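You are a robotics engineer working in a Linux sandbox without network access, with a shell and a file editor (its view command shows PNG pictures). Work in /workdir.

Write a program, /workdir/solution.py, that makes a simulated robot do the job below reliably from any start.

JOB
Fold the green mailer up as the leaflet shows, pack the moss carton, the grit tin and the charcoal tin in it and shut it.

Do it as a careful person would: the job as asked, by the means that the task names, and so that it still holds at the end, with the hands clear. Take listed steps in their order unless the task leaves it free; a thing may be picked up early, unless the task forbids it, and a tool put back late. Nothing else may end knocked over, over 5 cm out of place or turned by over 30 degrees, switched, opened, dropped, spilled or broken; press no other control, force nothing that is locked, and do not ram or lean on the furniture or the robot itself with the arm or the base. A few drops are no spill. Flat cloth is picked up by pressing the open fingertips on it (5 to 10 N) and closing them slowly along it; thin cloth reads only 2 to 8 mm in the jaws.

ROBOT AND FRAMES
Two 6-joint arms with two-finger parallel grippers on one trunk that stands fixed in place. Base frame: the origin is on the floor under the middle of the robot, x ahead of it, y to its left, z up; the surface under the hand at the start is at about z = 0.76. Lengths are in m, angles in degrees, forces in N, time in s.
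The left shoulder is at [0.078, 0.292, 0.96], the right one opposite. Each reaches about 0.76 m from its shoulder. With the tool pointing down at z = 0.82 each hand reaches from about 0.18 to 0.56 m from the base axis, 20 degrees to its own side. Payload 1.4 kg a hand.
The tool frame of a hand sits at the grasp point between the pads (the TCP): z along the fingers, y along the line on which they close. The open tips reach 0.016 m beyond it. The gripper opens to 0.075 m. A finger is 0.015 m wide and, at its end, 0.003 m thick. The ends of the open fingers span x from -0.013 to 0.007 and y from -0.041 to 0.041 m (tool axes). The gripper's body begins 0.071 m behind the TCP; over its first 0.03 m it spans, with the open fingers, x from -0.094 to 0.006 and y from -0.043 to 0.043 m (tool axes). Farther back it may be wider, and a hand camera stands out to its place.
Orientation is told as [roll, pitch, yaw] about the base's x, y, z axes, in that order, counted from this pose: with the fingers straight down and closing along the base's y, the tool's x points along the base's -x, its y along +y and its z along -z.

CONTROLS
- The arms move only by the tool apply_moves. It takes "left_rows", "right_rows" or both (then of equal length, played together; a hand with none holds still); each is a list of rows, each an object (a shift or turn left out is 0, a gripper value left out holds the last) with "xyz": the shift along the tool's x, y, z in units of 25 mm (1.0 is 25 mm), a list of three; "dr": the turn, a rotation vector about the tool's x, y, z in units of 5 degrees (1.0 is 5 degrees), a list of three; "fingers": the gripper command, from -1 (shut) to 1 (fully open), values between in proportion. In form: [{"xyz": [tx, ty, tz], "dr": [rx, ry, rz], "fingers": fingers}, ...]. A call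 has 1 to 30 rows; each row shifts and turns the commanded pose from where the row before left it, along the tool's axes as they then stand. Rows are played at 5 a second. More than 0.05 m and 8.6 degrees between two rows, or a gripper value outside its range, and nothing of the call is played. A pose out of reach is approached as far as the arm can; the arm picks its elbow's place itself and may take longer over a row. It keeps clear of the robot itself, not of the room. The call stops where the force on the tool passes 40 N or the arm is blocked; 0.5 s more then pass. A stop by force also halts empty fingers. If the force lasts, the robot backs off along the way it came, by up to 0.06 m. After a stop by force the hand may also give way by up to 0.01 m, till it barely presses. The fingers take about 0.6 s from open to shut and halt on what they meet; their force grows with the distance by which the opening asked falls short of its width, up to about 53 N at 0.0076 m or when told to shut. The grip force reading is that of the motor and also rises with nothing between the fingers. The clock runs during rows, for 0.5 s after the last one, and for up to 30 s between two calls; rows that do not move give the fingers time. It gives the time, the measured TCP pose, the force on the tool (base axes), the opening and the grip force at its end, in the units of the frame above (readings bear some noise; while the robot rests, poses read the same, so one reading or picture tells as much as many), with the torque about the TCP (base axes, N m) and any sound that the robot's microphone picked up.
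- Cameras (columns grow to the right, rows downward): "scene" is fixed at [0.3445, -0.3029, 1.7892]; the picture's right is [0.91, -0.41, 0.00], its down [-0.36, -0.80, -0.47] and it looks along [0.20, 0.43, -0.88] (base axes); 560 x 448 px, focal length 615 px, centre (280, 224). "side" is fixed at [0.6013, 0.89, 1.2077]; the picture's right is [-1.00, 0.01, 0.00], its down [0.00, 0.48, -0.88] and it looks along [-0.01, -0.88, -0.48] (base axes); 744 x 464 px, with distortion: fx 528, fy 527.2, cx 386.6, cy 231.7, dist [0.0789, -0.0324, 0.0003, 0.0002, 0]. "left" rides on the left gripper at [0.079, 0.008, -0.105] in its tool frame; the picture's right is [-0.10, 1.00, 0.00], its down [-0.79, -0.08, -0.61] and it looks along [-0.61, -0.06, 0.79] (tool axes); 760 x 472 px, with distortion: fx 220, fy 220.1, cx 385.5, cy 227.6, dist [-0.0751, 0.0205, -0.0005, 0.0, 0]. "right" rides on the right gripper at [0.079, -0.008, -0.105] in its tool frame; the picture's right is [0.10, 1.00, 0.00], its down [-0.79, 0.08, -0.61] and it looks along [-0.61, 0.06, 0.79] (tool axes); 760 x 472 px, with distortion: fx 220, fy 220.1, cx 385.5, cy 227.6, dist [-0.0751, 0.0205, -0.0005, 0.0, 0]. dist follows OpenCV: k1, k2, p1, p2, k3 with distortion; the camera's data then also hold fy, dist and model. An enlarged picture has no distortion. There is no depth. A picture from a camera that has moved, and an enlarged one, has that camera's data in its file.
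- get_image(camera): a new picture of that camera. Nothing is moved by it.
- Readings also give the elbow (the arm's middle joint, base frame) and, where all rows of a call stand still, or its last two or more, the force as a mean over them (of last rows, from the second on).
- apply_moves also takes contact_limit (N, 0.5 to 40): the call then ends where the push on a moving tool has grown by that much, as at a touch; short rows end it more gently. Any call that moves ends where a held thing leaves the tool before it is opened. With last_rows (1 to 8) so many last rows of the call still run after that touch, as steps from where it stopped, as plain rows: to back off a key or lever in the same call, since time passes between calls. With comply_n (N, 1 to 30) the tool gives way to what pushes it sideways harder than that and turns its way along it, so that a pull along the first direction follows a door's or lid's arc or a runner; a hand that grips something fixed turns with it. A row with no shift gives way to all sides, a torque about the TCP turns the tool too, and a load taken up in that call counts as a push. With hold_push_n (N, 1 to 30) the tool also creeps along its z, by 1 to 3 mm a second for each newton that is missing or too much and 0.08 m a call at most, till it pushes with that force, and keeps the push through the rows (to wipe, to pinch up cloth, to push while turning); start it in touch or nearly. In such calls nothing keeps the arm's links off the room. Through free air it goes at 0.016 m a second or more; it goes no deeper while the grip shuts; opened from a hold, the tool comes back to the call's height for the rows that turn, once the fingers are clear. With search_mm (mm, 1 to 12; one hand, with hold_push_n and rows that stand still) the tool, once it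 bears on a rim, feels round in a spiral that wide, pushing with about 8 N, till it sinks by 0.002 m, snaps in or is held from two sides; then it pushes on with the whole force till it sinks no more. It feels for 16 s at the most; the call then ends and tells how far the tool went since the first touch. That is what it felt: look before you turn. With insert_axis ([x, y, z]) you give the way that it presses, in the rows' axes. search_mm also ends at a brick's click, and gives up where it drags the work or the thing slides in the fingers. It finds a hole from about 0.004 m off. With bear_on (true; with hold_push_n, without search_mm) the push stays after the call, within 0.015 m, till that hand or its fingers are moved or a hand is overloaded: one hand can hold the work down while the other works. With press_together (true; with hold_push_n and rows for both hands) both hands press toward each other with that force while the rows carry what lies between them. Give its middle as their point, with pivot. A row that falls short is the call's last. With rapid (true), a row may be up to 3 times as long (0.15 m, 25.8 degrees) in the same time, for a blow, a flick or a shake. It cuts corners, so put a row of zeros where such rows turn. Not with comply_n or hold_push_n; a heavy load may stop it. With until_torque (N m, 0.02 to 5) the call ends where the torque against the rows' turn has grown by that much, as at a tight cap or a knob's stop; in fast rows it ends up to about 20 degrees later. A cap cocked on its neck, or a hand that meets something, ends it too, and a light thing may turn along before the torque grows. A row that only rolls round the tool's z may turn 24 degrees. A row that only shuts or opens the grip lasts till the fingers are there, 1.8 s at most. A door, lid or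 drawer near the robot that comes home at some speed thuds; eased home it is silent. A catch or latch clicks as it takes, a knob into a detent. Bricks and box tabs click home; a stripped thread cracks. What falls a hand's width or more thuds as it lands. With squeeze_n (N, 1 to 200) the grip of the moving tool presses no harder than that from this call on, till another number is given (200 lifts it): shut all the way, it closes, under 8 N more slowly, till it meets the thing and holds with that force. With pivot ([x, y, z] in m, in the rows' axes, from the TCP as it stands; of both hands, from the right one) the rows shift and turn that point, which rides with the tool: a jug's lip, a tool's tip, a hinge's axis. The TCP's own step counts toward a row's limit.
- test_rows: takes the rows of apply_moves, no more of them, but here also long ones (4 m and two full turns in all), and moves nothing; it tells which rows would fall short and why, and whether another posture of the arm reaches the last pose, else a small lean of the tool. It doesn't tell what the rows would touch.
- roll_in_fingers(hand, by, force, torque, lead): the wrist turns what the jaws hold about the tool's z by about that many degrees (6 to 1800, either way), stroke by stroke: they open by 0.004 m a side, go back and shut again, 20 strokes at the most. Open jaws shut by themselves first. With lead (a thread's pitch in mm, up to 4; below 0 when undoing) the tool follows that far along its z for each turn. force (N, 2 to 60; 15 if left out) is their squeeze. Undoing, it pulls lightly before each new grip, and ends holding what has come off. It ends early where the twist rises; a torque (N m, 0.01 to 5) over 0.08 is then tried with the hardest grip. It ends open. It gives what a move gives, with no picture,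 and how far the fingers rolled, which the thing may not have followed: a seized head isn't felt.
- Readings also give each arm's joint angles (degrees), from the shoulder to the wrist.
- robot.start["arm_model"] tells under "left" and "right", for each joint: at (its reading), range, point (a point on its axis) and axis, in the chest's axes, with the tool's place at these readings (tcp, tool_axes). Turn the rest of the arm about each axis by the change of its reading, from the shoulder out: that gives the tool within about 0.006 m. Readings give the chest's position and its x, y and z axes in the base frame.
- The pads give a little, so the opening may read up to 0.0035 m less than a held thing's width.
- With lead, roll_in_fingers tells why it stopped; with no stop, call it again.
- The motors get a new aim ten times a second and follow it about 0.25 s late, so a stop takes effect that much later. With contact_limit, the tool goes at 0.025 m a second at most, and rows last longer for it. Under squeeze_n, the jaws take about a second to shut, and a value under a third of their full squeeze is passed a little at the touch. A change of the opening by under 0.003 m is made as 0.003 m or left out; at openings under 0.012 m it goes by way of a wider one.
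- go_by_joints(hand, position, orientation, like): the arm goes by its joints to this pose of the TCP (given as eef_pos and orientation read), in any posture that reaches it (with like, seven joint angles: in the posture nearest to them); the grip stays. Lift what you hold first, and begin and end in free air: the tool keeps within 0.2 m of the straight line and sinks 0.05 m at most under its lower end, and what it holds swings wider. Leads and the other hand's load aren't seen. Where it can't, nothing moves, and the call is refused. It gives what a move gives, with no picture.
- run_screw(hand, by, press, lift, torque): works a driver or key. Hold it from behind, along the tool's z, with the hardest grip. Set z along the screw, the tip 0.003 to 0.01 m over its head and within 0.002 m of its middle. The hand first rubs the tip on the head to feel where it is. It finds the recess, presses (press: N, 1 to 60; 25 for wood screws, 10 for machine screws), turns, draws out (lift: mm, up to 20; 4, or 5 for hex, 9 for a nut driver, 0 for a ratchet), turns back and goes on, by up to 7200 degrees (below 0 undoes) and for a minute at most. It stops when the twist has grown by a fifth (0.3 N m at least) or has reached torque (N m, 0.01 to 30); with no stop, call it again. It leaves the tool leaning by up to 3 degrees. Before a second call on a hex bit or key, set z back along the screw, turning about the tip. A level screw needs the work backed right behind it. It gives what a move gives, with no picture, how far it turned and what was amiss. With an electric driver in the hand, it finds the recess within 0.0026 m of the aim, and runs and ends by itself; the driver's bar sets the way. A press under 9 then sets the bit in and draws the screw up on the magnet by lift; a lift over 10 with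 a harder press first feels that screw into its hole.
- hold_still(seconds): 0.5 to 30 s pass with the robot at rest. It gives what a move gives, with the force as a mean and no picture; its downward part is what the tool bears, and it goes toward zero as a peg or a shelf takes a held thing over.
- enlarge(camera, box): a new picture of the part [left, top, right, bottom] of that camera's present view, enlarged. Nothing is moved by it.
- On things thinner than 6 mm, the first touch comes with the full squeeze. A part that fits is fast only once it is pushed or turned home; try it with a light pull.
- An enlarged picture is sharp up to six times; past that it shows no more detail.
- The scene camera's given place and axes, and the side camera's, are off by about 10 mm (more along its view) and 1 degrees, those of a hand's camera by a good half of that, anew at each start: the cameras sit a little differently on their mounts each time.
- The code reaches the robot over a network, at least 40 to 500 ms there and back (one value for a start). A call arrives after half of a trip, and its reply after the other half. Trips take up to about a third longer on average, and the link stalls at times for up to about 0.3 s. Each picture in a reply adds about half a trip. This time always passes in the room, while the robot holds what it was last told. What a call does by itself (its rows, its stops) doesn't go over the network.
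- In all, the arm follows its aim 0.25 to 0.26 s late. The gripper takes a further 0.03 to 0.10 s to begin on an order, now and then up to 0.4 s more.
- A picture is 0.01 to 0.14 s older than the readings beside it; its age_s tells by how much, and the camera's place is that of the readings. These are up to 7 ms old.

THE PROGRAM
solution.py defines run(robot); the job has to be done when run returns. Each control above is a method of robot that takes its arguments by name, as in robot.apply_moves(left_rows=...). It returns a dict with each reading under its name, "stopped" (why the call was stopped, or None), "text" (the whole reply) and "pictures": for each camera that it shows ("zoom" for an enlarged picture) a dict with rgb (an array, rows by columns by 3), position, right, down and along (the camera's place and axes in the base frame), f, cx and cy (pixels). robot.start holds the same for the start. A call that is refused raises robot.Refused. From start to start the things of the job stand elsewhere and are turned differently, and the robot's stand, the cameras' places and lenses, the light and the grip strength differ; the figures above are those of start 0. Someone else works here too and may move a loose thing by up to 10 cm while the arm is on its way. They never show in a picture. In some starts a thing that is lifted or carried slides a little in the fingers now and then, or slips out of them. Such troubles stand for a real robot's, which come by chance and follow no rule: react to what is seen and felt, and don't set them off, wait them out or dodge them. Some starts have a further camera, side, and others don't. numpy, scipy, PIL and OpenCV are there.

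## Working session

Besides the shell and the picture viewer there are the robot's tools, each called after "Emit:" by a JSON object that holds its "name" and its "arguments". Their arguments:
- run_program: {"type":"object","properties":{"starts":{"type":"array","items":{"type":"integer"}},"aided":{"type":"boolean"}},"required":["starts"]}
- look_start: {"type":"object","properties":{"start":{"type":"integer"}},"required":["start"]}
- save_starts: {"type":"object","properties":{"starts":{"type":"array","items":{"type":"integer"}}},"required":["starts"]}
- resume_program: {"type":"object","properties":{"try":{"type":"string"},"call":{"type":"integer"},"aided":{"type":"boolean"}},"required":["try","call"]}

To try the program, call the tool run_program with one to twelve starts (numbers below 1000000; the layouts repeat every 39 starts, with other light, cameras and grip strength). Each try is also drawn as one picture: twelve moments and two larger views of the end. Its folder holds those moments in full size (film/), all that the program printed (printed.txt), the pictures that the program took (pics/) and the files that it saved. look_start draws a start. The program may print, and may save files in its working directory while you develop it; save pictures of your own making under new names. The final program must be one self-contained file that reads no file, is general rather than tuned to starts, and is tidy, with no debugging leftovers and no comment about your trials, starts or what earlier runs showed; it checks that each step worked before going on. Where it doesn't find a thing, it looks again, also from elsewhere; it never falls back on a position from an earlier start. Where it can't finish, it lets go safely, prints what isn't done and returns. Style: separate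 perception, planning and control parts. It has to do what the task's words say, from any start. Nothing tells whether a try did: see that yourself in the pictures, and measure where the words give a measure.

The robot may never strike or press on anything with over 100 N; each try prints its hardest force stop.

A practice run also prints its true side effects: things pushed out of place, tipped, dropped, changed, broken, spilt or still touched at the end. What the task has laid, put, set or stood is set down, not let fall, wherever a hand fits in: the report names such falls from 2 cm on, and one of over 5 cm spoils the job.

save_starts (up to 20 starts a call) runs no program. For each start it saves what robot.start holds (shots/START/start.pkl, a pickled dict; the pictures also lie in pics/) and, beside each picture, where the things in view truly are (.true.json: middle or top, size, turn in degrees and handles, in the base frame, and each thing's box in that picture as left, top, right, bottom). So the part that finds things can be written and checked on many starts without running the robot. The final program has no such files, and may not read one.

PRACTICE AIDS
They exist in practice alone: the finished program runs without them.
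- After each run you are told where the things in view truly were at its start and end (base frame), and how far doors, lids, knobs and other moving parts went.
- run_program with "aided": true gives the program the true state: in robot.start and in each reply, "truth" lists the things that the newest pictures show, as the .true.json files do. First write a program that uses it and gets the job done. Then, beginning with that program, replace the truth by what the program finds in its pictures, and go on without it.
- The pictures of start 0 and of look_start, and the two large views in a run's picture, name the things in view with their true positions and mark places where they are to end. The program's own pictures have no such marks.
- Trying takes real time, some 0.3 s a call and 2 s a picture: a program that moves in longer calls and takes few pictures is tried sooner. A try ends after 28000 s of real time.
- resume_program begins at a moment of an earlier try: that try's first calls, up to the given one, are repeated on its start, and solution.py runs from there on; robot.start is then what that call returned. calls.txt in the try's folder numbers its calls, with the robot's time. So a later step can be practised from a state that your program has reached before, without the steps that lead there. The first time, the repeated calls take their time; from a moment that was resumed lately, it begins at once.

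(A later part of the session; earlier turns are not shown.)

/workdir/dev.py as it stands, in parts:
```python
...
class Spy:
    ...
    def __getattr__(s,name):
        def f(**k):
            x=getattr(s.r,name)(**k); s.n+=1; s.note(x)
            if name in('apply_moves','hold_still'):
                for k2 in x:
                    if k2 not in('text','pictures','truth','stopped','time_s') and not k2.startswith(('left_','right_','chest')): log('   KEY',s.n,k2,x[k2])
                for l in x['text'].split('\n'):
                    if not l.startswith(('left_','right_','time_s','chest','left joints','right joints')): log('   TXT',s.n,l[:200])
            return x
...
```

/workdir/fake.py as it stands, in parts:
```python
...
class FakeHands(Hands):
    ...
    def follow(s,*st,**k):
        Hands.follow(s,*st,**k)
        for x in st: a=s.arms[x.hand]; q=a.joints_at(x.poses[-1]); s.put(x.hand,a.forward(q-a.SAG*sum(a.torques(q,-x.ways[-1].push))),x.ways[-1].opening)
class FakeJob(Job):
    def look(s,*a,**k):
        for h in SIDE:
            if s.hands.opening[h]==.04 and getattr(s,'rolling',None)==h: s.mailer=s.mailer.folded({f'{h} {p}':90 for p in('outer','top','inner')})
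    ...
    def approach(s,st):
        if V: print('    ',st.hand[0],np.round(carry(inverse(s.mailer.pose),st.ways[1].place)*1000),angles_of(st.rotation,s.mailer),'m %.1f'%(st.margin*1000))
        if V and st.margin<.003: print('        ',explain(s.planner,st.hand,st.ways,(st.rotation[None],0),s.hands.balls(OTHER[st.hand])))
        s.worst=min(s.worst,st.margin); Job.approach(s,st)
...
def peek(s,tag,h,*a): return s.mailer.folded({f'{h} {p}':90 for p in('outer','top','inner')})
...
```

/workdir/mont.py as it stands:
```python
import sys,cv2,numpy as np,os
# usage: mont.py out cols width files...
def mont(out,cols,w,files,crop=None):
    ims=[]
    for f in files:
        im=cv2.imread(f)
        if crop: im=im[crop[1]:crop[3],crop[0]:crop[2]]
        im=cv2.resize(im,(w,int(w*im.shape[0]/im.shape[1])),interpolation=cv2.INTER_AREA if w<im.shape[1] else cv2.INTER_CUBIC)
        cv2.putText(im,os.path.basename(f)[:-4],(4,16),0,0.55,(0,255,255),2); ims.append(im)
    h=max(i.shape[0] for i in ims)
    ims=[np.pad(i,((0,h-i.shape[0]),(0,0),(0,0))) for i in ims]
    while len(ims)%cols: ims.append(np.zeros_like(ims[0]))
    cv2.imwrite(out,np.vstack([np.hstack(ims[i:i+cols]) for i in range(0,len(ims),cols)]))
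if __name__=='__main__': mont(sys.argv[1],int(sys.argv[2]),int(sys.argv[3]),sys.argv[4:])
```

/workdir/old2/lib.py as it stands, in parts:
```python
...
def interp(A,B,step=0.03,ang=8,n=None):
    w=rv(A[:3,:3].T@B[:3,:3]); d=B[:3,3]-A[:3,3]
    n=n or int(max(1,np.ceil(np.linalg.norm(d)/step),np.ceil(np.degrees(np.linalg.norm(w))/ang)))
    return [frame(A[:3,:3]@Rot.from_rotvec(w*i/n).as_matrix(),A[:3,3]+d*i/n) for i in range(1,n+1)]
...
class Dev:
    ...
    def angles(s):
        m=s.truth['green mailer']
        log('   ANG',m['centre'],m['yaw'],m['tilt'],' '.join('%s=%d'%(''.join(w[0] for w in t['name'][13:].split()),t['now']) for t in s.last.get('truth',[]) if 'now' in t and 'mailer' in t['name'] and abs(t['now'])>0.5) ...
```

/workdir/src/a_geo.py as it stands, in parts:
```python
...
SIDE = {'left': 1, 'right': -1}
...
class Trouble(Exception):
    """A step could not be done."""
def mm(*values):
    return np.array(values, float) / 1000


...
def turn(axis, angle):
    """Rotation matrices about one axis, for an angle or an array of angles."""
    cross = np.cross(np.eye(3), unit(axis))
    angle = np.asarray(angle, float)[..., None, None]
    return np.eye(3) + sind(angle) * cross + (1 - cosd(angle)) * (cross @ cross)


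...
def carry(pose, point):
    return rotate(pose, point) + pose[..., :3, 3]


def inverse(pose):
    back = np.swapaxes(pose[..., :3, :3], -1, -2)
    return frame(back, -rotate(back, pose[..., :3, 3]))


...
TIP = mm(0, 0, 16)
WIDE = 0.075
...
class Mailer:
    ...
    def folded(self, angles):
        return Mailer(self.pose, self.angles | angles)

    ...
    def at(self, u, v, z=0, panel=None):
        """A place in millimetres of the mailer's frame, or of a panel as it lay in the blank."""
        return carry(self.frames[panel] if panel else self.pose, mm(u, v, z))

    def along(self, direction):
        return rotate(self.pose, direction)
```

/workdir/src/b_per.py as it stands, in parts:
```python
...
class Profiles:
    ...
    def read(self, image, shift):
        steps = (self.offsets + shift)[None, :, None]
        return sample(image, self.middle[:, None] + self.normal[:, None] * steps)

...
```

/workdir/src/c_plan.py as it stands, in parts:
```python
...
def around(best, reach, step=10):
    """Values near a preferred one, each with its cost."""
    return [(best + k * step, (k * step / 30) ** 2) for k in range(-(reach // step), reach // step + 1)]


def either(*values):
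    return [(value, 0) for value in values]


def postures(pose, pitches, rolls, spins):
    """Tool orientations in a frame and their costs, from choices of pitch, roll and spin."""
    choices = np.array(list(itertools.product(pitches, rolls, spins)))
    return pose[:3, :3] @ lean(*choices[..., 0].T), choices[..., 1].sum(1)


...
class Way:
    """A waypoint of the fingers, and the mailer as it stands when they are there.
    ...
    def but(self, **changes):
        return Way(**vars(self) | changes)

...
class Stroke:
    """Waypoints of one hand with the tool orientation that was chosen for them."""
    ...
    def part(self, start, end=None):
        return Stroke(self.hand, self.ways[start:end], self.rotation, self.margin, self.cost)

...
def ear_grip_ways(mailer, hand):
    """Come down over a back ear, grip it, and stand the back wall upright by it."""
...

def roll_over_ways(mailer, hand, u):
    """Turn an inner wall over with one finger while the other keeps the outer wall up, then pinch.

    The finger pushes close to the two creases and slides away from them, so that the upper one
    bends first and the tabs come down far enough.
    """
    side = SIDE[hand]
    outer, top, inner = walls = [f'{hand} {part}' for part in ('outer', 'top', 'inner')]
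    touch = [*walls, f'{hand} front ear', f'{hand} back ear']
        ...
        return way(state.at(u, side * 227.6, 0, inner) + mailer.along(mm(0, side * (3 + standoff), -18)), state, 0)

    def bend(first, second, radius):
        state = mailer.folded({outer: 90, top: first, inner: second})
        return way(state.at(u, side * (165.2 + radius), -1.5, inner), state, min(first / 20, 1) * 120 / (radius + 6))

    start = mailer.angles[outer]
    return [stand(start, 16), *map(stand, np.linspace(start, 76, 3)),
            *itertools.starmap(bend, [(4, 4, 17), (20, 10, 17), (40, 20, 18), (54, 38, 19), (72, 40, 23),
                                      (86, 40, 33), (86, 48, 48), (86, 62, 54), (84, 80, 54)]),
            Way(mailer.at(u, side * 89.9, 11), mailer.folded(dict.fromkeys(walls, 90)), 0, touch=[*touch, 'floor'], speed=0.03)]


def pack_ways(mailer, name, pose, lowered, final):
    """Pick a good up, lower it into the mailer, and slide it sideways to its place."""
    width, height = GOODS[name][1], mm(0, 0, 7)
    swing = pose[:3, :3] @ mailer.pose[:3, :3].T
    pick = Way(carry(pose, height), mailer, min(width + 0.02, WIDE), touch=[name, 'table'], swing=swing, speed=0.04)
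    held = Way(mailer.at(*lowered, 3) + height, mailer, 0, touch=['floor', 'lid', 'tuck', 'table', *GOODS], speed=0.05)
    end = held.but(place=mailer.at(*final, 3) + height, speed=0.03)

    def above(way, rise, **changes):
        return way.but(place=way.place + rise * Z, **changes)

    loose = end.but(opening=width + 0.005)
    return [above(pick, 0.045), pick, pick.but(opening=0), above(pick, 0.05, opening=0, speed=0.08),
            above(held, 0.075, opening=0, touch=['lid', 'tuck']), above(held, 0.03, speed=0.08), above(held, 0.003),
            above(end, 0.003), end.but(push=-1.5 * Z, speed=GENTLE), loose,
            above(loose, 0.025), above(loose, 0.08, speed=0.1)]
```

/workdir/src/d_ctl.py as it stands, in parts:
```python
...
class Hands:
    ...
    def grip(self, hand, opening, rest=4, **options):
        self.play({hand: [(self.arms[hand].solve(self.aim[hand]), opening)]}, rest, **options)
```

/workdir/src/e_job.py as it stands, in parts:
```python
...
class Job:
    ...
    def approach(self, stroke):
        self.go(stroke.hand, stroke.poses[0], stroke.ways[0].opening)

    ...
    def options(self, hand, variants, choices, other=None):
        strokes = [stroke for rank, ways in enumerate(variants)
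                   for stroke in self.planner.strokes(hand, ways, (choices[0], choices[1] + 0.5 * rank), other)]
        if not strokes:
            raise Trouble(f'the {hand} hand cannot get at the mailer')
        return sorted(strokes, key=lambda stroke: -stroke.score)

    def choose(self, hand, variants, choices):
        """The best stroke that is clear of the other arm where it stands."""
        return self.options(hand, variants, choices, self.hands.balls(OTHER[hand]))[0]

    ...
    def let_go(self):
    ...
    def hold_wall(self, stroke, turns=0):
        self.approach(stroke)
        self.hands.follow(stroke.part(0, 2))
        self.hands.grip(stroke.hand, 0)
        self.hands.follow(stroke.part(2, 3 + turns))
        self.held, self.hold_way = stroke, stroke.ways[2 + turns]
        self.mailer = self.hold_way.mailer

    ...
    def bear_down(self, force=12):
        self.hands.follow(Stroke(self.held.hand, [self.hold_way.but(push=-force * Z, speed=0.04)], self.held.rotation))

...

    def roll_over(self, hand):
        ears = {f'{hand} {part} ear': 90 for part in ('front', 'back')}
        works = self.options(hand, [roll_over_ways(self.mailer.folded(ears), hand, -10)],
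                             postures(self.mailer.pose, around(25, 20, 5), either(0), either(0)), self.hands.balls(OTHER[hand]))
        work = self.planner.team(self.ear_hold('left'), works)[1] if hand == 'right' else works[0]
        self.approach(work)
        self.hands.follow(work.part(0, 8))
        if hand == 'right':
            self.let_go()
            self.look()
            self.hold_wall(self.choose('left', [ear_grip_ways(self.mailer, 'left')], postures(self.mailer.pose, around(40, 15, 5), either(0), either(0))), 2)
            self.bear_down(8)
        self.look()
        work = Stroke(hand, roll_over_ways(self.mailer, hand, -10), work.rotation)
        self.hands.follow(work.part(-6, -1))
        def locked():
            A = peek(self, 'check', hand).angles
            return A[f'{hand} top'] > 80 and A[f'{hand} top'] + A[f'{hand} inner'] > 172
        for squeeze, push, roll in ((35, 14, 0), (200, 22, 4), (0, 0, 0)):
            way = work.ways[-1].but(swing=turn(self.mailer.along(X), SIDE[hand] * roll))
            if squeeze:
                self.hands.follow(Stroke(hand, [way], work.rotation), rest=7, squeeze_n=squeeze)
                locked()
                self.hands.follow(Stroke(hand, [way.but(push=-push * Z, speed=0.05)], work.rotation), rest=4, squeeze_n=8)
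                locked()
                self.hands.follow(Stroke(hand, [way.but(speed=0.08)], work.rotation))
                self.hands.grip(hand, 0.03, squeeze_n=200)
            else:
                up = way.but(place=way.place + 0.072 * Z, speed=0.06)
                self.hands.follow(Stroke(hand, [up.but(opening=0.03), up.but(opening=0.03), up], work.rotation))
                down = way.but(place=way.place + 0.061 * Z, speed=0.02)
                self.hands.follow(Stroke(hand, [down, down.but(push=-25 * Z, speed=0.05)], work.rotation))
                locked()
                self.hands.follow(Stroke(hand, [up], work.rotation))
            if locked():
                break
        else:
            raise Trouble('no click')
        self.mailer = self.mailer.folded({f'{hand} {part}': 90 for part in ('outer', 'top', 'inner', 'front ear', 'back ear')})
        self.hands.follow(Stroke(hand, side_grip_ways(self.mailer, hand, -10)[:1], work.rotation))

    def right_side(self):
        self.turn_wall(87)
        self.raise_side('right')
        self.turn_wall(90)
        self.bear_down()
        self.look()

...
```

Emit:
{"name": "resume_program", "arguments": {"try": "041_start22", "call": 174, "aided": true}}

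```text
start 22: the program ran to its end; ended at 425 s after 42 calls; force stops 1, the hardest at 40 N; side effects: refill is still touched; refill left back ear is still touched; refill right side is still touched; refill right inner is still touched; refill flap is still touched; picture: runs/045_start22/film.png
truly, at the start (base frame, m): green mailer middle [0.377, 0.072, 0.721], turned -94.0 degrees; moss carton middle [0.384, -0.323, 0.736], turned 15.0 degrees; green mailer inside top [0.381, 0.072, 0.723], turned -94.0 degrees; grit tin middle [0.359, -0.245, 0.735], turned 23.0 degrees; charcoal tin middle [0.409, -0.401, 0.736], turned 22.0 degrees; green mailer right front ear middle [0.281, -0.036, 0.721], turned to -0.0 degrees (shut 90.0, open 0.0); green mailer front wall middle [0.288, 0.079, 0.721], turned to 0.0 degrees (shut 90.0, open 0.0); goods tray middle [0.384, -0.323, 0.725], turned 18.0 degrees; green mailer right outer wall middle [0.368, -0.054, 0.721], turned to -0.0 degrees (shut 90.0, open 0.0); green mailer right wall top middle [0.365, -0.089, 0.721], turned to 0.0 degrees (shut 90.0, open 0.0); green mailer right inner wall middle [0.362, -0.124, 0.721], turned to 0.0 degrees (shut 90.0, open 0.0); green mailer right back ear middle [0.456, -0.049, 0.721], turned to 0.0 degrees (shut 90.0, open 0.0); green mailer left front ear middle [0.298, 0.193, 0.721], turned to -0.0 degrees (shut 90.0, open 0.0); green mailer back wall middle [0.466, 0.065, 0.721], turned to -0.0 degrees (shut 90.0, open 0.0); green mailer left outer wall middle [0.386, 0.198, 0.721], turned to -0.0 degrees (shut 90.0, open 0.0); green mailer left wall top middle [0.389, 0.234, 0.721], turned to 0.0 degrees (shut 90.0, open 0.0)
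truly, at the end (base frame, m): green mailer middle [0.412, 0.07, 0.722], turned -78.0 degrees; moss carton middle [0.384, -0.323, 0.736], turned 15.0 degrees; green mailer inside top [0.416, 0.071, 0.724], turned -78.0 degrees; grit tin middle [0.359, -0.245, 0.735], turned 23.0 degrees; charcoal tin middle [0.409, -0.401, 0.736], turned 22.0 degrees; green mailer right front ear middle [0.399, -0.025, 0.754], turned to 90.0 degrees (shut 90.0, open 0.0); green mailer left back ear middle [0.423, 0.165, 0.753], turned to 88.2 degrees (shut 90.0, open 0.0); green mailer right outer wall middle [0.43, -0.021, 0.755], turned to 90.4 degrees (shut 90.0, open 0.0); green mailer right inner wall middle [0.429, -0.015, 0.758], turned to 113.5 degrees (shut 90.0, open 0.0); green mailer left front ear middle [0.361, 0.157, 0.753], turned to 77.3 degrees (shut 90.0, open 0.0); green mailer right wall top middle [0.429, -0.018, 0.789], turned to 66.4 degrees (shut 90.0, open 0.0); green mailer right back ear middle [0.46, -0.012, 0.754], turned to 90.0 degrees (shut 90.0, open 0.0); green mailer left outer wall middle [0.386, 0.193, 0.723], turned to 0.7 degrees (shut 90.0, open 0.0); green mailer left wall top middle [0.379, 0.228, 0.723], turned to 1.1 degrees (shut 90.0, open 0.0); green mailer left lid wing middle [0.45, 0.186, 0.842], turned to 0.1 degrees (shut 90.0, open 0.0); green mailer front wall middle [0.356, 0.058, 0.754], turned to 89.3 degrees (shut 90.0, open 0.0)
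truly, parts that move: green mailer right front ear turns from 90 (shut) to 0 (open) degrees: -0 at the start, -0 to 90 on the way, 90 at the end; green mailer front wall turns from 90 (shut) to 0 (open) degrees: 0 at the start, 0 to 89.8 on the way, 89.3 at the end; green mailer right outer wall turns from 90 (shut) to 0 (open) degrees: -0 at the start, -0 to 90.4 on the way, 90.4 at the end; green mailer right wall top turns from 90 (shut) to 0 (open) degrees: 0 at the start, 0 to 74.2 on the way, 66.4 at the end; green mailer right inner wall turns from 90 (shut) to 0 (open) degrees: 0 at the start, 0 to 113.7 on the way, 113.5 at the end; green mailer right back ear turns from 90 (shut) to 0 (open) degrees: 0 at the start, 0 to 95.9 on the way, 90 at the end; green mailer left front ear turns from 90 (shut) to 0 (open) degrees: -0 at the start, -0 to 77.5 on the way, 77.3 at the end; green mailer back wall turns from 90 (shut) to 0 (open) degrees: -0 at the start, -0 to 63.9 on the way, 63.9 at the end
```

```bash
cd /workdir; ./pr | tail -n +17
```

```text
 182 l [-56. 45. 37.] err [ 0.5 -1. 3.1] P [-0.1 0.1 1.4] op 2.5
 KEY 183 left joints allow a turn about the tool's z of [70.0, -180.0]
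 183 l [-56. 45. 37.] err [ 2.5 -0.7 2.8] P [ -0.5 0.1 -11.2] op 2.5
186 380s LOOK [411. 76.] 9 tilt 0 FR=89 BA=64 lfe=77 lbe=76 rfe=85 rbe=75 ro=40 ?LI,TU,li,lw,rw
== right_over 186 380s
 KEY 187 right joints allow a turn about the tool's z of [110.0, -130.0]
 KEY 188 right joints allow a turn about the tool's z of [90.0, -150.0]
 188 r [-10. -69. 71.] err [ 0.7 -1.6 5. ] P [ 0.3 0.5 -7.1] op 29.0
 KEY 189 left joints allow a turn about the tool's z of [70.0, -170.0]
 189 l [-56. 45. 37.] err [ 1. -0.7 2.1] P [-0.1 -0.1 0.1] op 2.5
 KEY 190 left joints allow a turn about the tool's z of [70.0, -170.0]
 KEY 191 left joints allow a turn about the tool's z of [70.0, -170.0]
 191 l [-55. 45. 87.] err [-1.6 0.4 -1.2] P [-0.2 0.8 2.5] op 32.5
194 394s LOOK [411. 76.] 9 tilt 0 FR=89 BA=64 lfe=77 lbe=76 rfe=89 rbe=96 ro=89 rt=68 ri=14 ?LI,TU,lt,li,lw
 KEY 195 left joints allow a turn about the tool's z of [140.0, -100.0]
 KEY 196 left joints allow a turn about the tool's z of [140.0, -100.0]
 196 l [42. 98. 47.] err [ 0.8 -0. 3.3] P [ 0.6 -0.4 -2. ] op 32.5
 KEY 197 left joints allow a turn about the tool's z of [140.0, -100.0]
 KEY 198 left joints allow a turn about the tool's z of [160.0, -80.0]
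 198 l [21. 91. 35.] err [ 2.6 -2.5 5.5] P [-0.1 -0.1 1.5] op 2.0
 KEY 199 left joints allow a turn about the tool's z of [160.0, -80.0]
 199 l [21. 91. 35.] err [ 3.5 -3.4 6.2] P [ 0.4 -0.1 -8. ] op 2.0
202 406s LOOK [412. 76.] 8 tilt 0 FR=89 BA=89 lfe=77 lbe=90 rfe=90 rbe=90 ro=89 rt=70 ri=12 ?LI,TU,li
 KEY 203 right joints allow a turn about the tool's z of [90.0, -150.0]
 203 r [-10. -70. 16.] err [ 1.5 -2.8 6.1] P [ 0.3 -1.1 -2.7] op 29.0
 KEY 204 right joints allow a turn about the tool's z of [90.0, -150.0]
 204 r [-10. -90. 11.] err [ 2. -0. 8.3] P [ 0.5 0.3 -2.7] op 8.5
205 check tip [ -8. -89.9 19.3] P [ 0.5 0.3 -2.7] op 8.5 g 39.2 box [ 2. -0.3] 2 FR=89 BA=88 rfe=90 rbe=90 ro=90 rt=70 ri=110
 KEY 206 right joints allow a turn about the tool's z of [90.0, -150.0]
 206 r [-10. -90. 11.] err [ 3.1 0.4 10.9] P [ 0.1 -0. -17.9] op 8.5
207 check tip [ -6.9 -89.5 21.9] P [ 0.1 -0. -17.9] op 8.5 g 38.6 box [ 2. -0.3] 2 FR=89 BA=88 rfe=90 rbe=90 ro=90 rt=70 ri=110
 KEY 208 right joints allow a turn about the tool's z of [90.0, -150.0]
 208 r [-10. -90. 11.] err [ 2. -0.1 8.4] P [ 0.6 0.5 -3.5] op 8.5
 KEY 209 right joints allow a turn about the tool's z of [90.0, -150.0]
210 check tip [ -4.3 -86.3 19. ] P [-0.1 -0. -2.2] op 29.5 g 0.3 box [ 6.7 -3. ] 5 FR=89 BA=89 rfe=89 rbe=90 ro=89 rt=63 ri=98
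 KEY 211 right joints allow a turn about the tool's z of [90.0, -150.0]
 211 r [-10. -90. 11.] err [ 2.3 -1.6 9.6] P [ 0.2 0.2 -1. ] op 9.0
212 check tip [ -7.7 -91.5 20.6] P [ 0.2 0.2 -1. ] op 9.0 g 54.9 box [ 5. -0.7] 4 FR=89 BA=88 rfe=90 rbe=90 ro=90 rt=66 ri=114
 KEY 213 right joints allow a turn about the tool's z of [90.0, -150.0]
 KEY 213 stopped in row 10 (right hand) the force on the tool passed its limit at 40 N (the readings are from after the stop); the commanded pose is now the measured one
 TXT 213 stopped in row 10 (right hand): the force on the tool passed its limit at 40 N (the readings are from after the stop); the commanded pose is now the measured one
 213 r [-10. -90. 11.] err [ 0.8 -1.6 -5.3] P [0. 0. 0.] op 10.0
FAILED Bump('stopped in row 10 (right hand): the force on the tool passed its limit at 40 N (the readings are from after the stop); the commanded pose is now the measured one') ['right_over', 'roll_over', 'follow', 'follow', 'play']
216 424s LOOK [419. 77.] 12 tilt 1 FR=89 BA=88 lfe=77 lbe=88 rfe=90 rbe=90 ro=90 rt=66 ri=114 ?LI,TU,li,rw
```

```bash
cd /workdir; python3 - <<'E'
def sub(f,a,b,c=1):
    s=open(f).read(); assert a in s,(f,a); open(f,'w').write(s.replace(a,b,c))
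P='src/c_plan.py'; J='src/e_job.py'
sub(P,"""(20, 10, 17), (40, 20, 18), (54, 38, 19), (72, 40, 23),
                                      (86, 40, 33), (86, 48, 48),""","""(25, 8, 16), (50, 14, 15), (70, 20, 15), (90, 24, 16),
                                      (96, 36, 19), (90, 46, 46),""")
sub(P,"min(first / 20, 1) * 120 / (radius + 6)","min(first / 20, 1) * 150 / (radius + 6)")
s=open(J).read()
i=s.index("        for squeeze, push, roll in"); j=s.index("                up = way.but(place=way.place + 0.072")
s=s[:i]+'''        for squeeze in (200, 0):
            way = work.ways[-1]
            if squeeze:
                self.hands.follow(Stroke(hand, [way], work.rotation), rest=4)
                locked()
                self.hands.grip(hand, 0.0075)
                locked()
                self.hands.follow(Stroke(hand, [way.but(push=-8 * Z, speed=0.05, opening=0.0075)], work.rotation))
                locked()
                self.hands.follow(Stroke(hand, [way.but(speed=0.08, opening=0.0075)], work.rotation))
                self.hands.grip(hand, 0.03)
            else:
'''+s[j:]
s=s.replace("down.but(push=-25 * Z, speed=0.05)","down.but(push=-18 * Z, speed=0.04)").replace("        self.hands.follow(work.part(-6, -1))\n","        self.hands.follow(work.part(-6, -4))\n        peek(self, 'top', hand, work.ways[-5].point)\n        self.hands.follow(work.part(-4, -1))\n")
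open(J,'w').write(s)
sub('dev.py',"not k2.startswith(('left_','right_','chest'))","not k2.startswith(('left','right','chest','stopped'))")
E
export OMP_NUM_THREADS=1; python3 fake.py 22 -v | sed -n '/right_over/,/pack/p' | cut -c1-200;  ./mk pack 041_start22 right_ears
```

```text
right_over
     r [ -10. -186.   83.] [15, 0, 0] m 9.5
     l [34. 96. 44.] [45, 0, 0] m 0.9
         best [45, 0, 0]: 1:left wing/f=1 4:left front ear/f=1 2:left wing/f=3 3:left wing/f=5 1:left wing=5 2:left wing=5
left_side
     r [  0. -90.  32.] [40, 0, 0] m 9.3
     l [  0. 200.   9.] [20, -60, 15] m 6.3
left_over
     l [-10. 186.  83.] [30, 0, 0] m -0.0
         best [30, 0, 0]: 13:front/f=-0 13:left top=2 13:left outer=2 13:left inner=2 13:arm=3 13:tuck=3
pack
22 [410. -55.] 465s survey 99/0s lay_out 21/1s raise_front 4/3s set_out 23/0s raise_back 1/3s overbend 1/1s left_ears -2/2s right_ears -2/2s right_side 8/1s right_over 1/1s left_side 6/1s left_over -0
runs/041_start22/ck_right_ears_174.pkl
```

Emit:
{"name": "resume_program", "arguments": {"try": "041_start22", "call": 174, "aided": true}}

```text
start 22: the program ran to its end; ended at 432 s after 48 calls; force stops 0; side effects: refill left back ear is still touched; refill right inner is still touched; refill lid is still touched; picture: runs/046_start22/film.png
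truly, at the start (base frame, m): green mailer middle [0.377, 0.072, 0.721], turned -94.0 degrees; moss carton middle [0.384, -0.323, 0.736], turned 15.0 degrees; green mailer inside top [0.381, 0.072, 0.723], turned -94.0 degrees; grit tin middle [0.359, -0.245, 0.735], turned 23.0 degrees; charcoal tin middle [0.409, -0.401, 0.736], turned 22.0 degrees; green mailer right front ear middle [0.281, -0.036, 0.721], turned to -0.0 degrees (shut 90.0, open 0.0); green mailer front wall middle [0.288, 0.079, 0.721], turned to 0.0 degrees (shut 90.0, open 0.0); goods tray middle [0.384, -0.323, 0.725], turned 18.0 degrees; green mailer right outer wall middle [0.368, -0.054, 0.721], turned to -0.0 degrees (shut 90.0, open 0.0); green mailer right wall top middle [0.365, -0.089, 0.721], turned to 0.0 degrees (shut 90.0, open 0.0); green mailer right inner wall middle [0.362, -0.124, 0.721], turned to 0.0 degrees (shut 90.0, open 0.0); green mailer right back ear middle [0.456, -0.049, 0.721], turned to 0.0 degrees (shut 90.0, open 0.0); green mailer left front ear middle [0.298, 0.193, 0.721], turned to -0.0 degrees (shut 90.0, open 0.0); green mailer back wall middle [0.466, 0.065, 0.721], turned to -0.0 degrees (shut 90.0, open 0.0); green mailer left outer wall middle [0.386, 0.198, 0.721], turned to -0.0 degrees (shut 90.0, open 0.0); green mailer left wall top middle [0.389, 0.234, 0.721], turned to 0.0 degrees (shut 90.0, open 0.0)
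truly, at the end (base frame, m): green mailer middle [0.41, 0.068, 0.722], turned -79.0 degrees; moss carton middle [0.384, -0.323, 0.736], turned 15.0 degrees; green mailer inside top [0.414, 0.068, 0.723], turned -79.0 degrees; grit tin middle [0.359, -0.245, 0.735], turned 23.0 degrees; charcoal tin middle [0.409, -0.401, 0.736], turned 22.0 degrees; green mailer left back ear middle [0.422, 0.163, 0.752], turned to 88.0 degrees (shut 90.0, open 0.0); green mailer right inner wall middle [0.43, -0.032, 0.789], turned to 79.8 degrees (shut 90.0, open 0.0); green mailer left front ear middle [0.36, 0.155, 0.753], turned to 77.3 degrees (shut 90.0, open 0.0); green mailer left outer wall middle [0.385, 0.191, 0.722], turned to 0.8 degrees (shut 90.0, open 0.0); green mailer right front ear middle [0.397, -0.028, 0.753], turned to 86.6 degrees (shut 90.0, open 0.0); green mailer right wall top middle [0.436, -0.062, 0.778], turned to 31.1 degrees (shut 90.0, open 0.0); green mailer right outer wall middle [0.432, -0.043, 0.748], turned to 53.4 degrees (shut 90.0, open 0.0); green mailer right back ear middle [0.458, -0.015, 0.752], turned to 88.0 degrees (shut 90.0, open 0.0); green mailer left lid wing middle [0.443, 0.182, 0.842], turned to 0.1 degrees (shut 90.0, open 0.0); green mailer left wall top middle [0.378, 0.226, 0.722], turned to 1.0 degrees (shut 90.0, open 0.0); green mailer right lid wing middle [0.485, -0.025, 0.842], turned to -1.5 degrees (shut 90.0, open 0.0)
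truly, parts that move: green mailer right front ear turns from 90 (shut) to 0 (open) degrees: -0 at the start, -0 to 90 on the way, 86.6 at the end; green mailer front wall turns from 90 (shut) to 0 (open) degrees: 0 at the start, 0 to 89.8 on the way, 89.6 at the end; green mailer right outer wall turns from 90 (shut) to 0 (open) degrees: -0 at the start, -0 to 90.5 on the way, 53.4 at the end; green mailer right wall top turns from 90 (shut) to 0 (open) degrees: 0 at the start, 0 to 70.3 on the way, 31.1 at the end; green mailer right inner wall turns from 90 (shut) to 0 (open) degrees: 0 at the start, 0 to 123.1 on the way, 79.8 at the end; green mailer right back ear turns from 90 (shut) to 0 (open) degrees: 0 at the start, 0 to 96.3 on the way, 88 at the end; green mailer left front ear turns from 90 (shut) to 0 (open) degrees: -0 at the start, -0 to 77.5 on the way, 77.3 at the end; green mailer back wall turns from 90 (shut) to 0 (open) degrees: -0 at the start, -0 to 63.9 on the way, 63.9 at the end
```

```bash
cd /workdir; ./pr | tail -n +13
```

```text
 188 r [-10. -72. 70.] err [2.1 2.7 4. ] P [-0.4 -0.5 -7.5] op 26.2
 189 l [-56. 45. 37.] err [ 0.7 -0.8 2.2] P [ 0. -0.2 -0.1] op 2.5
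 191 l [-55. 45. 87.] err [-1.8 -0.6 -0.5] P [-0.2 1.1 2.9] op 32.5
194 394s LOOK [411. 76.] 9 tilt 0 FR=90 BA=64 lfe=77 lbe=76 rfe=89 rbe=96 ro=89 rt=66 ri=23 ?LI,TU,lt,li,lw
 196 l [42. 98. 47.] err [ 0.9 -0.3 3.4] P [ 0.6 -0.4 -2.3] op 32.5
 198 l [21. 91. 35.] err [ 3.6 -2.2 5.6] P [-0.8 0. 1.7] op 2.0
 199 l [21. 91. 35.] err [ 4.5 -3.2 6.3] P [-0.1 -0.1 -7.9] op 2.0
202 407s LOOK [412. 76.] 8 tilt 0 FR=89 BA=88 lfe=77 lbe=91 rfe=89 rbe=89 ro=87 rt=70 ri=23 rw=-2 ?LI,TU,li
 203 r [-10. -71. 54.] err [ 3.4 -0.7 18.2] P [ 1.4 -1.6 -11.7] op 26.0
204 top tip [ -6.6 -72. 72.4] P [ 1.4 -1.6 -11.7] op 26.0 g 0.4 box [0. 0.] 0 FR=89 BA=89 rfe=89 rbe=89 ro=87 rt=70 ri=23 rw=-2
 205 r [-10. -70. 16.] err [ 4.1 -0.3 39.4] P [ 3.7 1. -17.2] op 29.3
 206 r [-10. -90. 11.] err [ 2.1 -0.1 18.4] P [ 1.5 1. -7.3] op 8.0
207 check tip [ -7.9 -90. 29.4] P [ 1.5 1. -7.3] op 8.0 g 54.7 box [ 2. -0.3] 1 FR=90 BA=89 rfe=90 rbe=90 ro=90 rt=56 ri=123
209 check tip [ -7.9 -89.8 29.2] P [ 1.6 1. -7.6] op 9.0 g 10.3 box [ 2. -0.3] 1 FR=90 BA=89 rfe=90 rbe=90 ro=90 rt=58 ri=121
 210 r [-10. -90. 11.] err [ 2.8 0.1 18.6] P [ 1.2 0.7 -15.2] op 9.0
211 check tip [ -7.2 -89.8 29.6] P [ 1.2 0.7 -15.2] op 9.0 g 9.6 box [ 2. -0.3] 1 FR=90 BA=89 rfe=90 rbe=90 ro=90 rt=60 ri=119
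 212 r [-10. -90. 11.] err [ 2.6 -0.3 16.7] P [ 1.3 1. -6.7] op 9.0
214 check tip [ -4.7 -86.7 20.2] P [ 0.3 0.1 -3.4] op 30.0 g 0.2 box [ 3.8 -1.5] 3 FR=90 BA=88 rfe=90 rbe=90 ro=89 rt=50 ri=112
 215 r [-10. -90. 83.] err [-2. -0.7 -2.5] P [0.2 0. 0.3] op 0.0
 216 r [-10. -90. 72.] err [-1.4 -0.7 -0.1] P [ -0.8 -0.6 -18.5] op 0.0
217 check tip [-11.4 -90.6 71.9] P [ -0.8 -0.6 -18.5] op 0.0 g 42.0 box [ 4.8 -1.7] 3 FR=89 BA=91 rfe=87 rbe=88 ro=54 rt=34 ri=86 rw=-2
 218 r [-10. -90. 83.] err [-0.7 -0.6 -5.8] P [-0.4 -0.1 2.1] op 0.0
219 check tip [-10.7 -90.5 77.2] P [-0.4 -0.1 2.1] op 0.0 g 42.2 box [ 4.8 -1.7] 3 FR=90 BA=91 rfe=87 rbe=88 ro=53 rt=31 ri=80 rw=-2
FAILED Trouble('no click') ['right_over', 'roll_over']
222 431s LOOK [417. 75.] 11 tilt 0 FR=90 BA=91 lfe=77 lbe=88 rfe=87 rbe=88 ro=53 rt=31 ri=80 rw=-2 ?LI,TU,li
```

```bash
cd /workdir; ls runs/046_start22/pics | grep png | tr '\n' ' '; ls runs/046_start22/film; python3 mont.py v/m.png 2 700 $(ls runs/046_start22/pics/*left.png | tail -1) $(ls runs/046_start22/pics/*zoom.png | tail -1) $(ls runs/046_start22/pics/*right.png | tail -1) $(ls runs/046_start22/film/*.png | tail -1)
```

```text
225_zoom.png 226_left.png 227_right.png 233_zoom.png 234_left.png 236_right.png 242_zoom.png 243_left.png 244_right.png 246_zoom.png 249_zoom.png 252_zoom.png 254_zoom.png 257_zoom.png 260_zoom.png 262_zoom.png 263_zoom.png 264_left.png 265_right.png 00_352s.png
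01_352s.png
02_375s.png
03_375s.png
04_375s.png
05_394s.png
06_394s.png
07_416s.png
08_416s.png
09_416s.png
10_432s.png
11_432s.png
```

View /workdir/v/m.png

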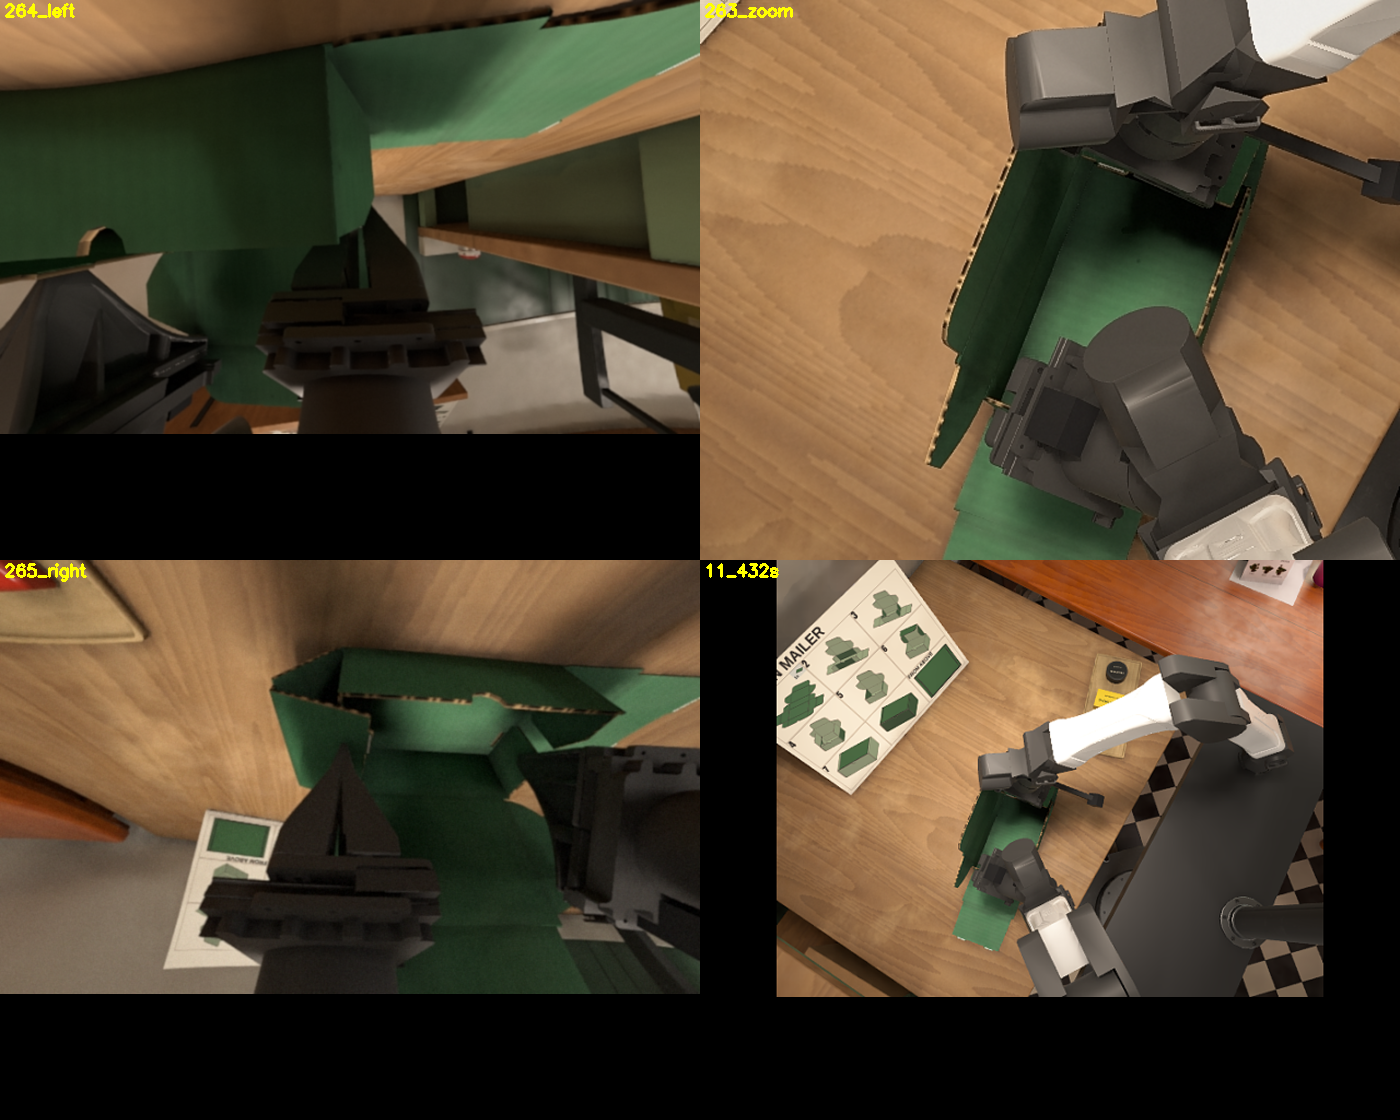

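```bash
cd /workdir; python3 - <<'E'
def sub(f,a,b,c=1):
    s=open(f).read(); assert a in s,(f,a); open(f,'w').write(s.replace(a,b,c))
P='src/c_plan.py'; J='src/e_job.py'
s=open(P).read(); i=s.index("def roll_over_ways"); j=s.index("def pack_ways")
s=s[:i]+'''def roll_over_ways(mailer, hand, u=20):
    """Turn an inner wall over with one finger while the other keeps the outer wall up, then pinch.

    The finger pushes close to the two creases at first, so that the upper one bends as well.
    """
    side = SIDE[hand]
    outer, top, inner = walls = [f'{hand} {part}' for part in ('outer', 'top', 'inner')]
    touch = [*walls, f'{hand} front ear', f'{hand} back ear']

    def way(place, state, force):
        opening = np.clip(0.099 - side * carry(inverse(mailer.pose), place)[1], 0.026, WIDE)
        return Way(place, state, opening, force * state.frames[inner][:3, 2], touch,
                   swing=turn(mailer.along(X), -side * np.interp(state.angles[inner], [50, 80], [10, 3])),
                   point=TIP - side * opening / 2 * Y, speed=0.05)

    def stand(angle, standoff=0):
        state = mailer.folded({outer: angle})
        return way(state.at(u, side * 227.6, 0, inner) + mailer.along(mm(0, side * (3 + standoff), -18)), state, 0)

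    def bend(first, second, radius):
        state = mailer.folded({outer: 90, top: first, inner: second} | ({'back': 91} if first > 65 else {}))
        return way(state.at(u, side * (165.2 + radius), -1.5, inner), state, min(first / 20, 1) * 120 / (radius + 6))

    start, rolled = mailer.angles[outer], mailer.folded(dict.fromkeys(walls, 90) | {'back': 91})
    return [stand(start, 16), *map(stand, np.linspace(start, 76, 3)),
            *itertools.starmap(bend, [(4, 4, 19), (22, 8, 19), (46, 16, 19), (64, 26, 20), (80, 32, 22),
                                      (84, 42, 32), (82, 54, 44), (80, 70, 46), (78, 86, 46)]),
            Way(mailer.at(u, side * 89.9, 22), rolled, 0, touch=touch, speed=0.03)]


'''+s[j:]
open(P,'w').write(s)
s=open(J).read(); i=s.index("    def roll_over(self, hand):"); j=s.index("    def right_side(self):")
s=s[:i]+'''    def roll_over(self, hand):
        ears = {f'{hand} {part} ear': 90 for part in ('front', 'back')}
        work = self.options(hand, [roll_over_ways(self.mailer.folded(ears), hand)], postures(self.mailer.pose, either(44), either(0), either(0)))[0]
        self.approach(work)
        self.hands.follow(work.part(0, 8))
        if hand == 'right':
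            self.let_go()
            self.look()
            self.hold_wall(self.choose('left', [ear_grip_ways(self.mailer, 'left')], postures(self.mailer.pose, around(40, 15, 5), either(0), either(0))), 2)
            self.bear_down(8)
        self.look()
        work = Stroke(hand, roll_over_ways(self.mailer, hand), work.rotation)
        self.hands.follow(work.part(8, -1))
        peek(self, 'over', hand, work.ways[-2].point)
        way = work.ways[-1]
        for push in (22, 32):
            self.hands.follow(Stroke(hand, [way], work.rotation), rest=4)
            peek(self, 'pinch', hand)
            self.hands.grip(hand, 0.0075)
            low = way.but(place=way.place - 0.008 * Z, opening=0.0075, speed=0.03)
            self.hands.follow(Stroke(hand, [low.but(push=-push * Z)], work.rotation), rest=4)
            peek(self, 'press', hand)
            self.hands.follow(Stroke(hand, [low.but(speed=0.08)], work.rotation))
            self.hands.grip(hand, 0.03)
            A = peek(self, 'check', hand).angles
            if A[f'{hand} top'] > 80 and A[f'{hand} top'] + A[f'{hand} inner'] > 172:
                break
            self.hands.follow(Stroke(hand, [way.but(opening=0.03)], work.rotation))
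        else:
            raise Trouble('no click')
        self.mailer = self.mailer.folded({f'{hand} {part}': 90 for part in ('outer', 'top', 'inner', 'front ear', 'back ear')})
        self.hands.follow(Stroke(hand, [way.but(place=way.place + 0.065 * Z, opening=0.03, speed=0.08)], work.rotation))

'''+s[j:]
open(J,'w').write(s)
sub('fake.py',"        if V and st.margin<.003:","        if V:")
E
export OMP_NUM_THREADS=1; python3 fake.py 22 -v | sed -n '/right_over/,/pack/p' | cut -c1-200; sed -i 's/^        if V: print(.        .,explain/        if V and st.margin<.003: print("        ",explain/' fake.py
```

```text
right_over
     r [  20. -186.   83.] [44, 0, 0] m 1.4
         best [44, 0, 0]: 13:right top=1 12:right top=1 12:right inner=1 13:right outer=2 13:right inner=2 12:right outer=3
     l [34. 96. 44.] [45, 0, 0] m 0.9
         best [45, 0, 0]: 1:left wing/f=1 4:left front ear/f=1 2:left wing/f=3 3:left wing/f=5 1:left wing=5 2:left wing=5
left_side
     r [  0. -90.  32.] [40, 0, 0] m 9.3
         best [40, 0, 0]: 2:front/f=9 1:front/f=9 7:front/f=9 4:front/f=9 3:front/f=9 6:front/f=9
     l [  0. 200.   9.] [20, -60, 15] m 6.3
         best [33, -72, 29]: 1:table=6 7:left wing/f=6 7:left wing=8 9:left inner=11 4:left inner=11 0:table=12
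left_over
     l [ 20. 186.  83.] [44, 0, 0] m 1.4
         best [44, 0, 0]: 13:left top=1 12:left top=1 12:left inner=1 13:left outer=2 13:left inner=2 6:tuck/f=2
pack
22 [410. -55.] 475s survey 99/0s lay_out 21/1s raise_front 4/3s set_out 23/0s raise_back 1/3s overbend 1/1s left_ears -2/2s right_ears -2/2s right_side 8/1s right_over 1/1s left_side 6/2s left_over 1/
```

```bash
cd /workdir; ./mk pack 041_start22 right_ears
```

```text
runs/041_start22/ck_right_ears_174.pkl
```

Emit:
{"name": "resume_program", "arguments": {"try": "041_start22", "call": 174, "aided": true}}

```text
start 22: the program ran to its end; ended at 423 s after 37 calls; force stops 0; side effects: refill left back ear is still touched; refill right side is still touched; refill right inner is still touched; refill right roll is still touched; picture: runs/047_start22/film.png
truly, at the start (base frame, m): green mailer middle [0.377, 0.072, 0.721], turned -94.0 degrees; moss carton middle [0.384, -0.323, 0.736], turned 15.0 degrees; green mailer inside top [0.381, 0.072, 0.723], turned -94.0 degrees; grit tin middle [0.359, -0.245, 0.735], turned 23.0 degrees; charcoal tin middle [0.409, -0.401, 0.736], turned 22.0 degrees; green mailer right front ear middle [0.281, -0.036, 0.721], turned to -0.0 degrees (shut 90.0, open 0.0); green mailer front wall middle [0.288, 0.079, 0.721], turned to 0.0 degrees (shut 90.0, open 0.0); goods tray middle [0.384, -0.323, 0.725], turned 18.0 degrees; green mailer right outer wall middle [0.368, -0.054, 0.721], turned to -0.0 degrees (shut 90.0, open 0.0); green mailer right wall top middle [0.365, -0.089, 0.721], turned to 0.0 degrees (shut 90.0, open 0.0); green mailer right inner wall middle [0.362, -0.124, 0.721], turned to 0.0 degrees (shut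 90.0, open 0.0); green mailer right back ear middle [0.456, -0.049, 0.721], turned to 0.0 degrees (shut 90.0, open 0.0); green mailer left front ear middle [0.298, 0.193, 0.721], turned to -0.0 degrees (shut 90.0, open 0.0); green mailer back wall middle [0.466, 0.065, 0.721], turned to -0.0 degrees (shut 90.0, open 0.0); green mailer left outer wall middle [0.386, 0.198, 0.721], turned to -0.0 degrees (shut 90.0, open 0.0); green mailer left wall top middle [0.389, 0.234, 0.721], turned to 0.0 degrees (shut 90.0, open 0.0)
truly, at the end (base frame, m): green mailer middle [0.407, 0.07, 0.723], turned -82.0 degrees; moss carton middle [0.384, -0.323, 0.736], turned 15.0 degrees; grit tin middle [0.359, -0.245, 0.735], turned 23.0 degrees; charcoal tin middle [0.409, -0.401, 0.736], turned 22.0 degrees; green mailer right outer wall middle [0.42, -0.022, 0.755], turned to 90.1 degrees (shut 90.0, open 0.0); green mailer right inner wall middle [0.419, -0.016, 0.757], turned to 106.3 degrees (shut 90.0, open 0.0); green mailer right back ear middle [0.45, -0.014, 0.754], turned to 89.6 degrees (shut 90.0, open 0.0); green mailer left back ear middle [0.424, 0.163, 0.754], turned to 90.5 degrees (shut 90.0, open 0.0); green mailer right wall top middle [0.419, -0.019, 0.788], turned to 73.9 degrees (shut 90.0, open 0.0); green mailer right front ear middle [0.388, -0.024, 0.753], turned to 89.6 degrees (shut 90.0, open 0.0); green mailer left front ear middle [0.361, 0.16, 0.753], turned to 77.3 degrees (shut 90.0, open 0.0); green mailer left outer wall middle [0.389, 0.195, 0.723], turned to 0.4 degrees (shut 90.0, open 0.0); green mailer left lid wing middle [0.444, 0.183, 0.844], turned to 0.1 degrees (shut 90.0, open 0.0); green mailer left wall top middle [0.384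, 0.23, 0.723], turned to 1.1 degrees (shut 90.0, open 0.0); green mailer back wall middle [0.462, 0.078, 0.756], turned to 90.8 degrees (shut 90.0, open 0.0); green mailer right lid wing middle [0.474, -0.027, 0.844], turned to 1.0 degrees (shut 90.0, open 0.0)
truly, parts that move: green mailer right front ear turns from 90 (shut) to 0 (open) degrees: -0 at the start, -0 to 90 on the way, 89.6 at the end; green mailer front wall turns from 90 (shut) to 0 (open) degrees: 0 at the start, 0 to 89.8 on the way, 89.4 at the end; green mailer right outer wall turns from 90 (shut) to 0 (open) degrees: -0 at the start, -0 to 90.4 on the way, 90.1 at the end; green mailer right wall top turns from 90 (shut) to 0 (open) degrees: 0 at the start, 0 to 79.6 on the way, 73.9 at the end; green mailer right inner wall turns from 90 (shut) to 0 (open) degrees: 0 at the start, 0 to 110.5 on the way, 106.3 at the end; green mailer right back ear turns from 90 (shut) to 0 (open) degrees: 0 at the start, 0 to 99.4 on the way, 89.6 at the end; green mailer left front ear turns from 90 (shut) to 0 (open) degrees: -0 at the start, -0 to 77.5 on the way, 77.3 at the end; green mailer back wall turns from 90 (shut) to 0 (open) degrees: -0 at the start, -0 to 90.8 on the way, 90.8 at the end
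```

```bash
cd /workdir; ./pr | tail -n +13
```

```text
 188 r [ 20. -67. 71.] err [0.5 0.3 4.5] P [ 2.2 1.1 -8. ] op 32.0
 189 l [-56. 45. 37.] err [ 0.1 -0.3 2. ] P [-0. -0. 0.8] op 2.5
 191 l [-55. 45. 87.] err [-1.7 0.8 -2.2] P [-0.1 0.5 2.1] op 32.5
194 394s LOOK [410. 77.] 9 tilt 0 FR=89 BA=64 lfe=77 lbe=76 rfe=90 rbe=99 ro=90 rt=64 ri=27 ?TU,lo,lt,li,lw
 196 l [42. 98. 47.] err [ 0. -0.1 4.5] P [ 0.4 -0.3 -1.5] op 32.5
 198 l [21. 91. 35.] err [ 2.1 -2.6 5. ] P [ 1.6 -0.3 -1. ] op 2.0
 199 l [21. 91. 35.] err [ 3.4 -3.4 5.6] P [ 1.3 -0.2 -9.4] op 2.0
202 407s LOOK [412. 77.] 8 tilt 0 FR=89 BA=92 lfe=77 lbe=90 rfe=89 rbe=90 ro=89 rt=74 ri=27 ?LI,TU,li
 203 r [ 20. -72. 24.] err [ 5.5 -3.3 5.8] P [-1.2 -1.9 -0.3] op 27.0
204 over tip [ 25.5 -75.8 29.9] P [-1.2 -1.9 -0.3] op 27.0 g 0.4 box [-1. 0.1] 0 FR=90 BA=91 rfe=89 rbe=90 ro=89 rt=80 ri=86
 205 r [ 20. -90. 22.] err [4.1 1.3 6.2] P [ 0.1 0.1 -1. ] op 8.5
206 pinch tip [ 24.1 -88.6 28.2] P [ 0.1 0.1 -1. ] op 8.5 g 41.6 box [-1. 0.1] 0 FR=90 BA=91 rfe=90 rbe=90 ro=90 rt=70 ri=110
 TXT 208 stopped in row 30 (right hand): the arm was blocked; the commanded pose is now the measured one
 208 r [ 20. -90. 14.] err [ 7.6 -0.4 5.1] P [0. 0. 0.] op 9.0
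FAILED Bump('stopped in row 30 (right hand): the arm was blocked; the commanded pose is now the measured one') ['right_over', 'roll_over', 'follow', 'follow', 'play']
211 422s LOOK [414. 77.] 8 tilt 1 FR=89 BA=91 lfe=77 lbe=90 rfe=90 rbe=90 ro=90 rt=74 ri=106 ?LI,TU,li,rw
```

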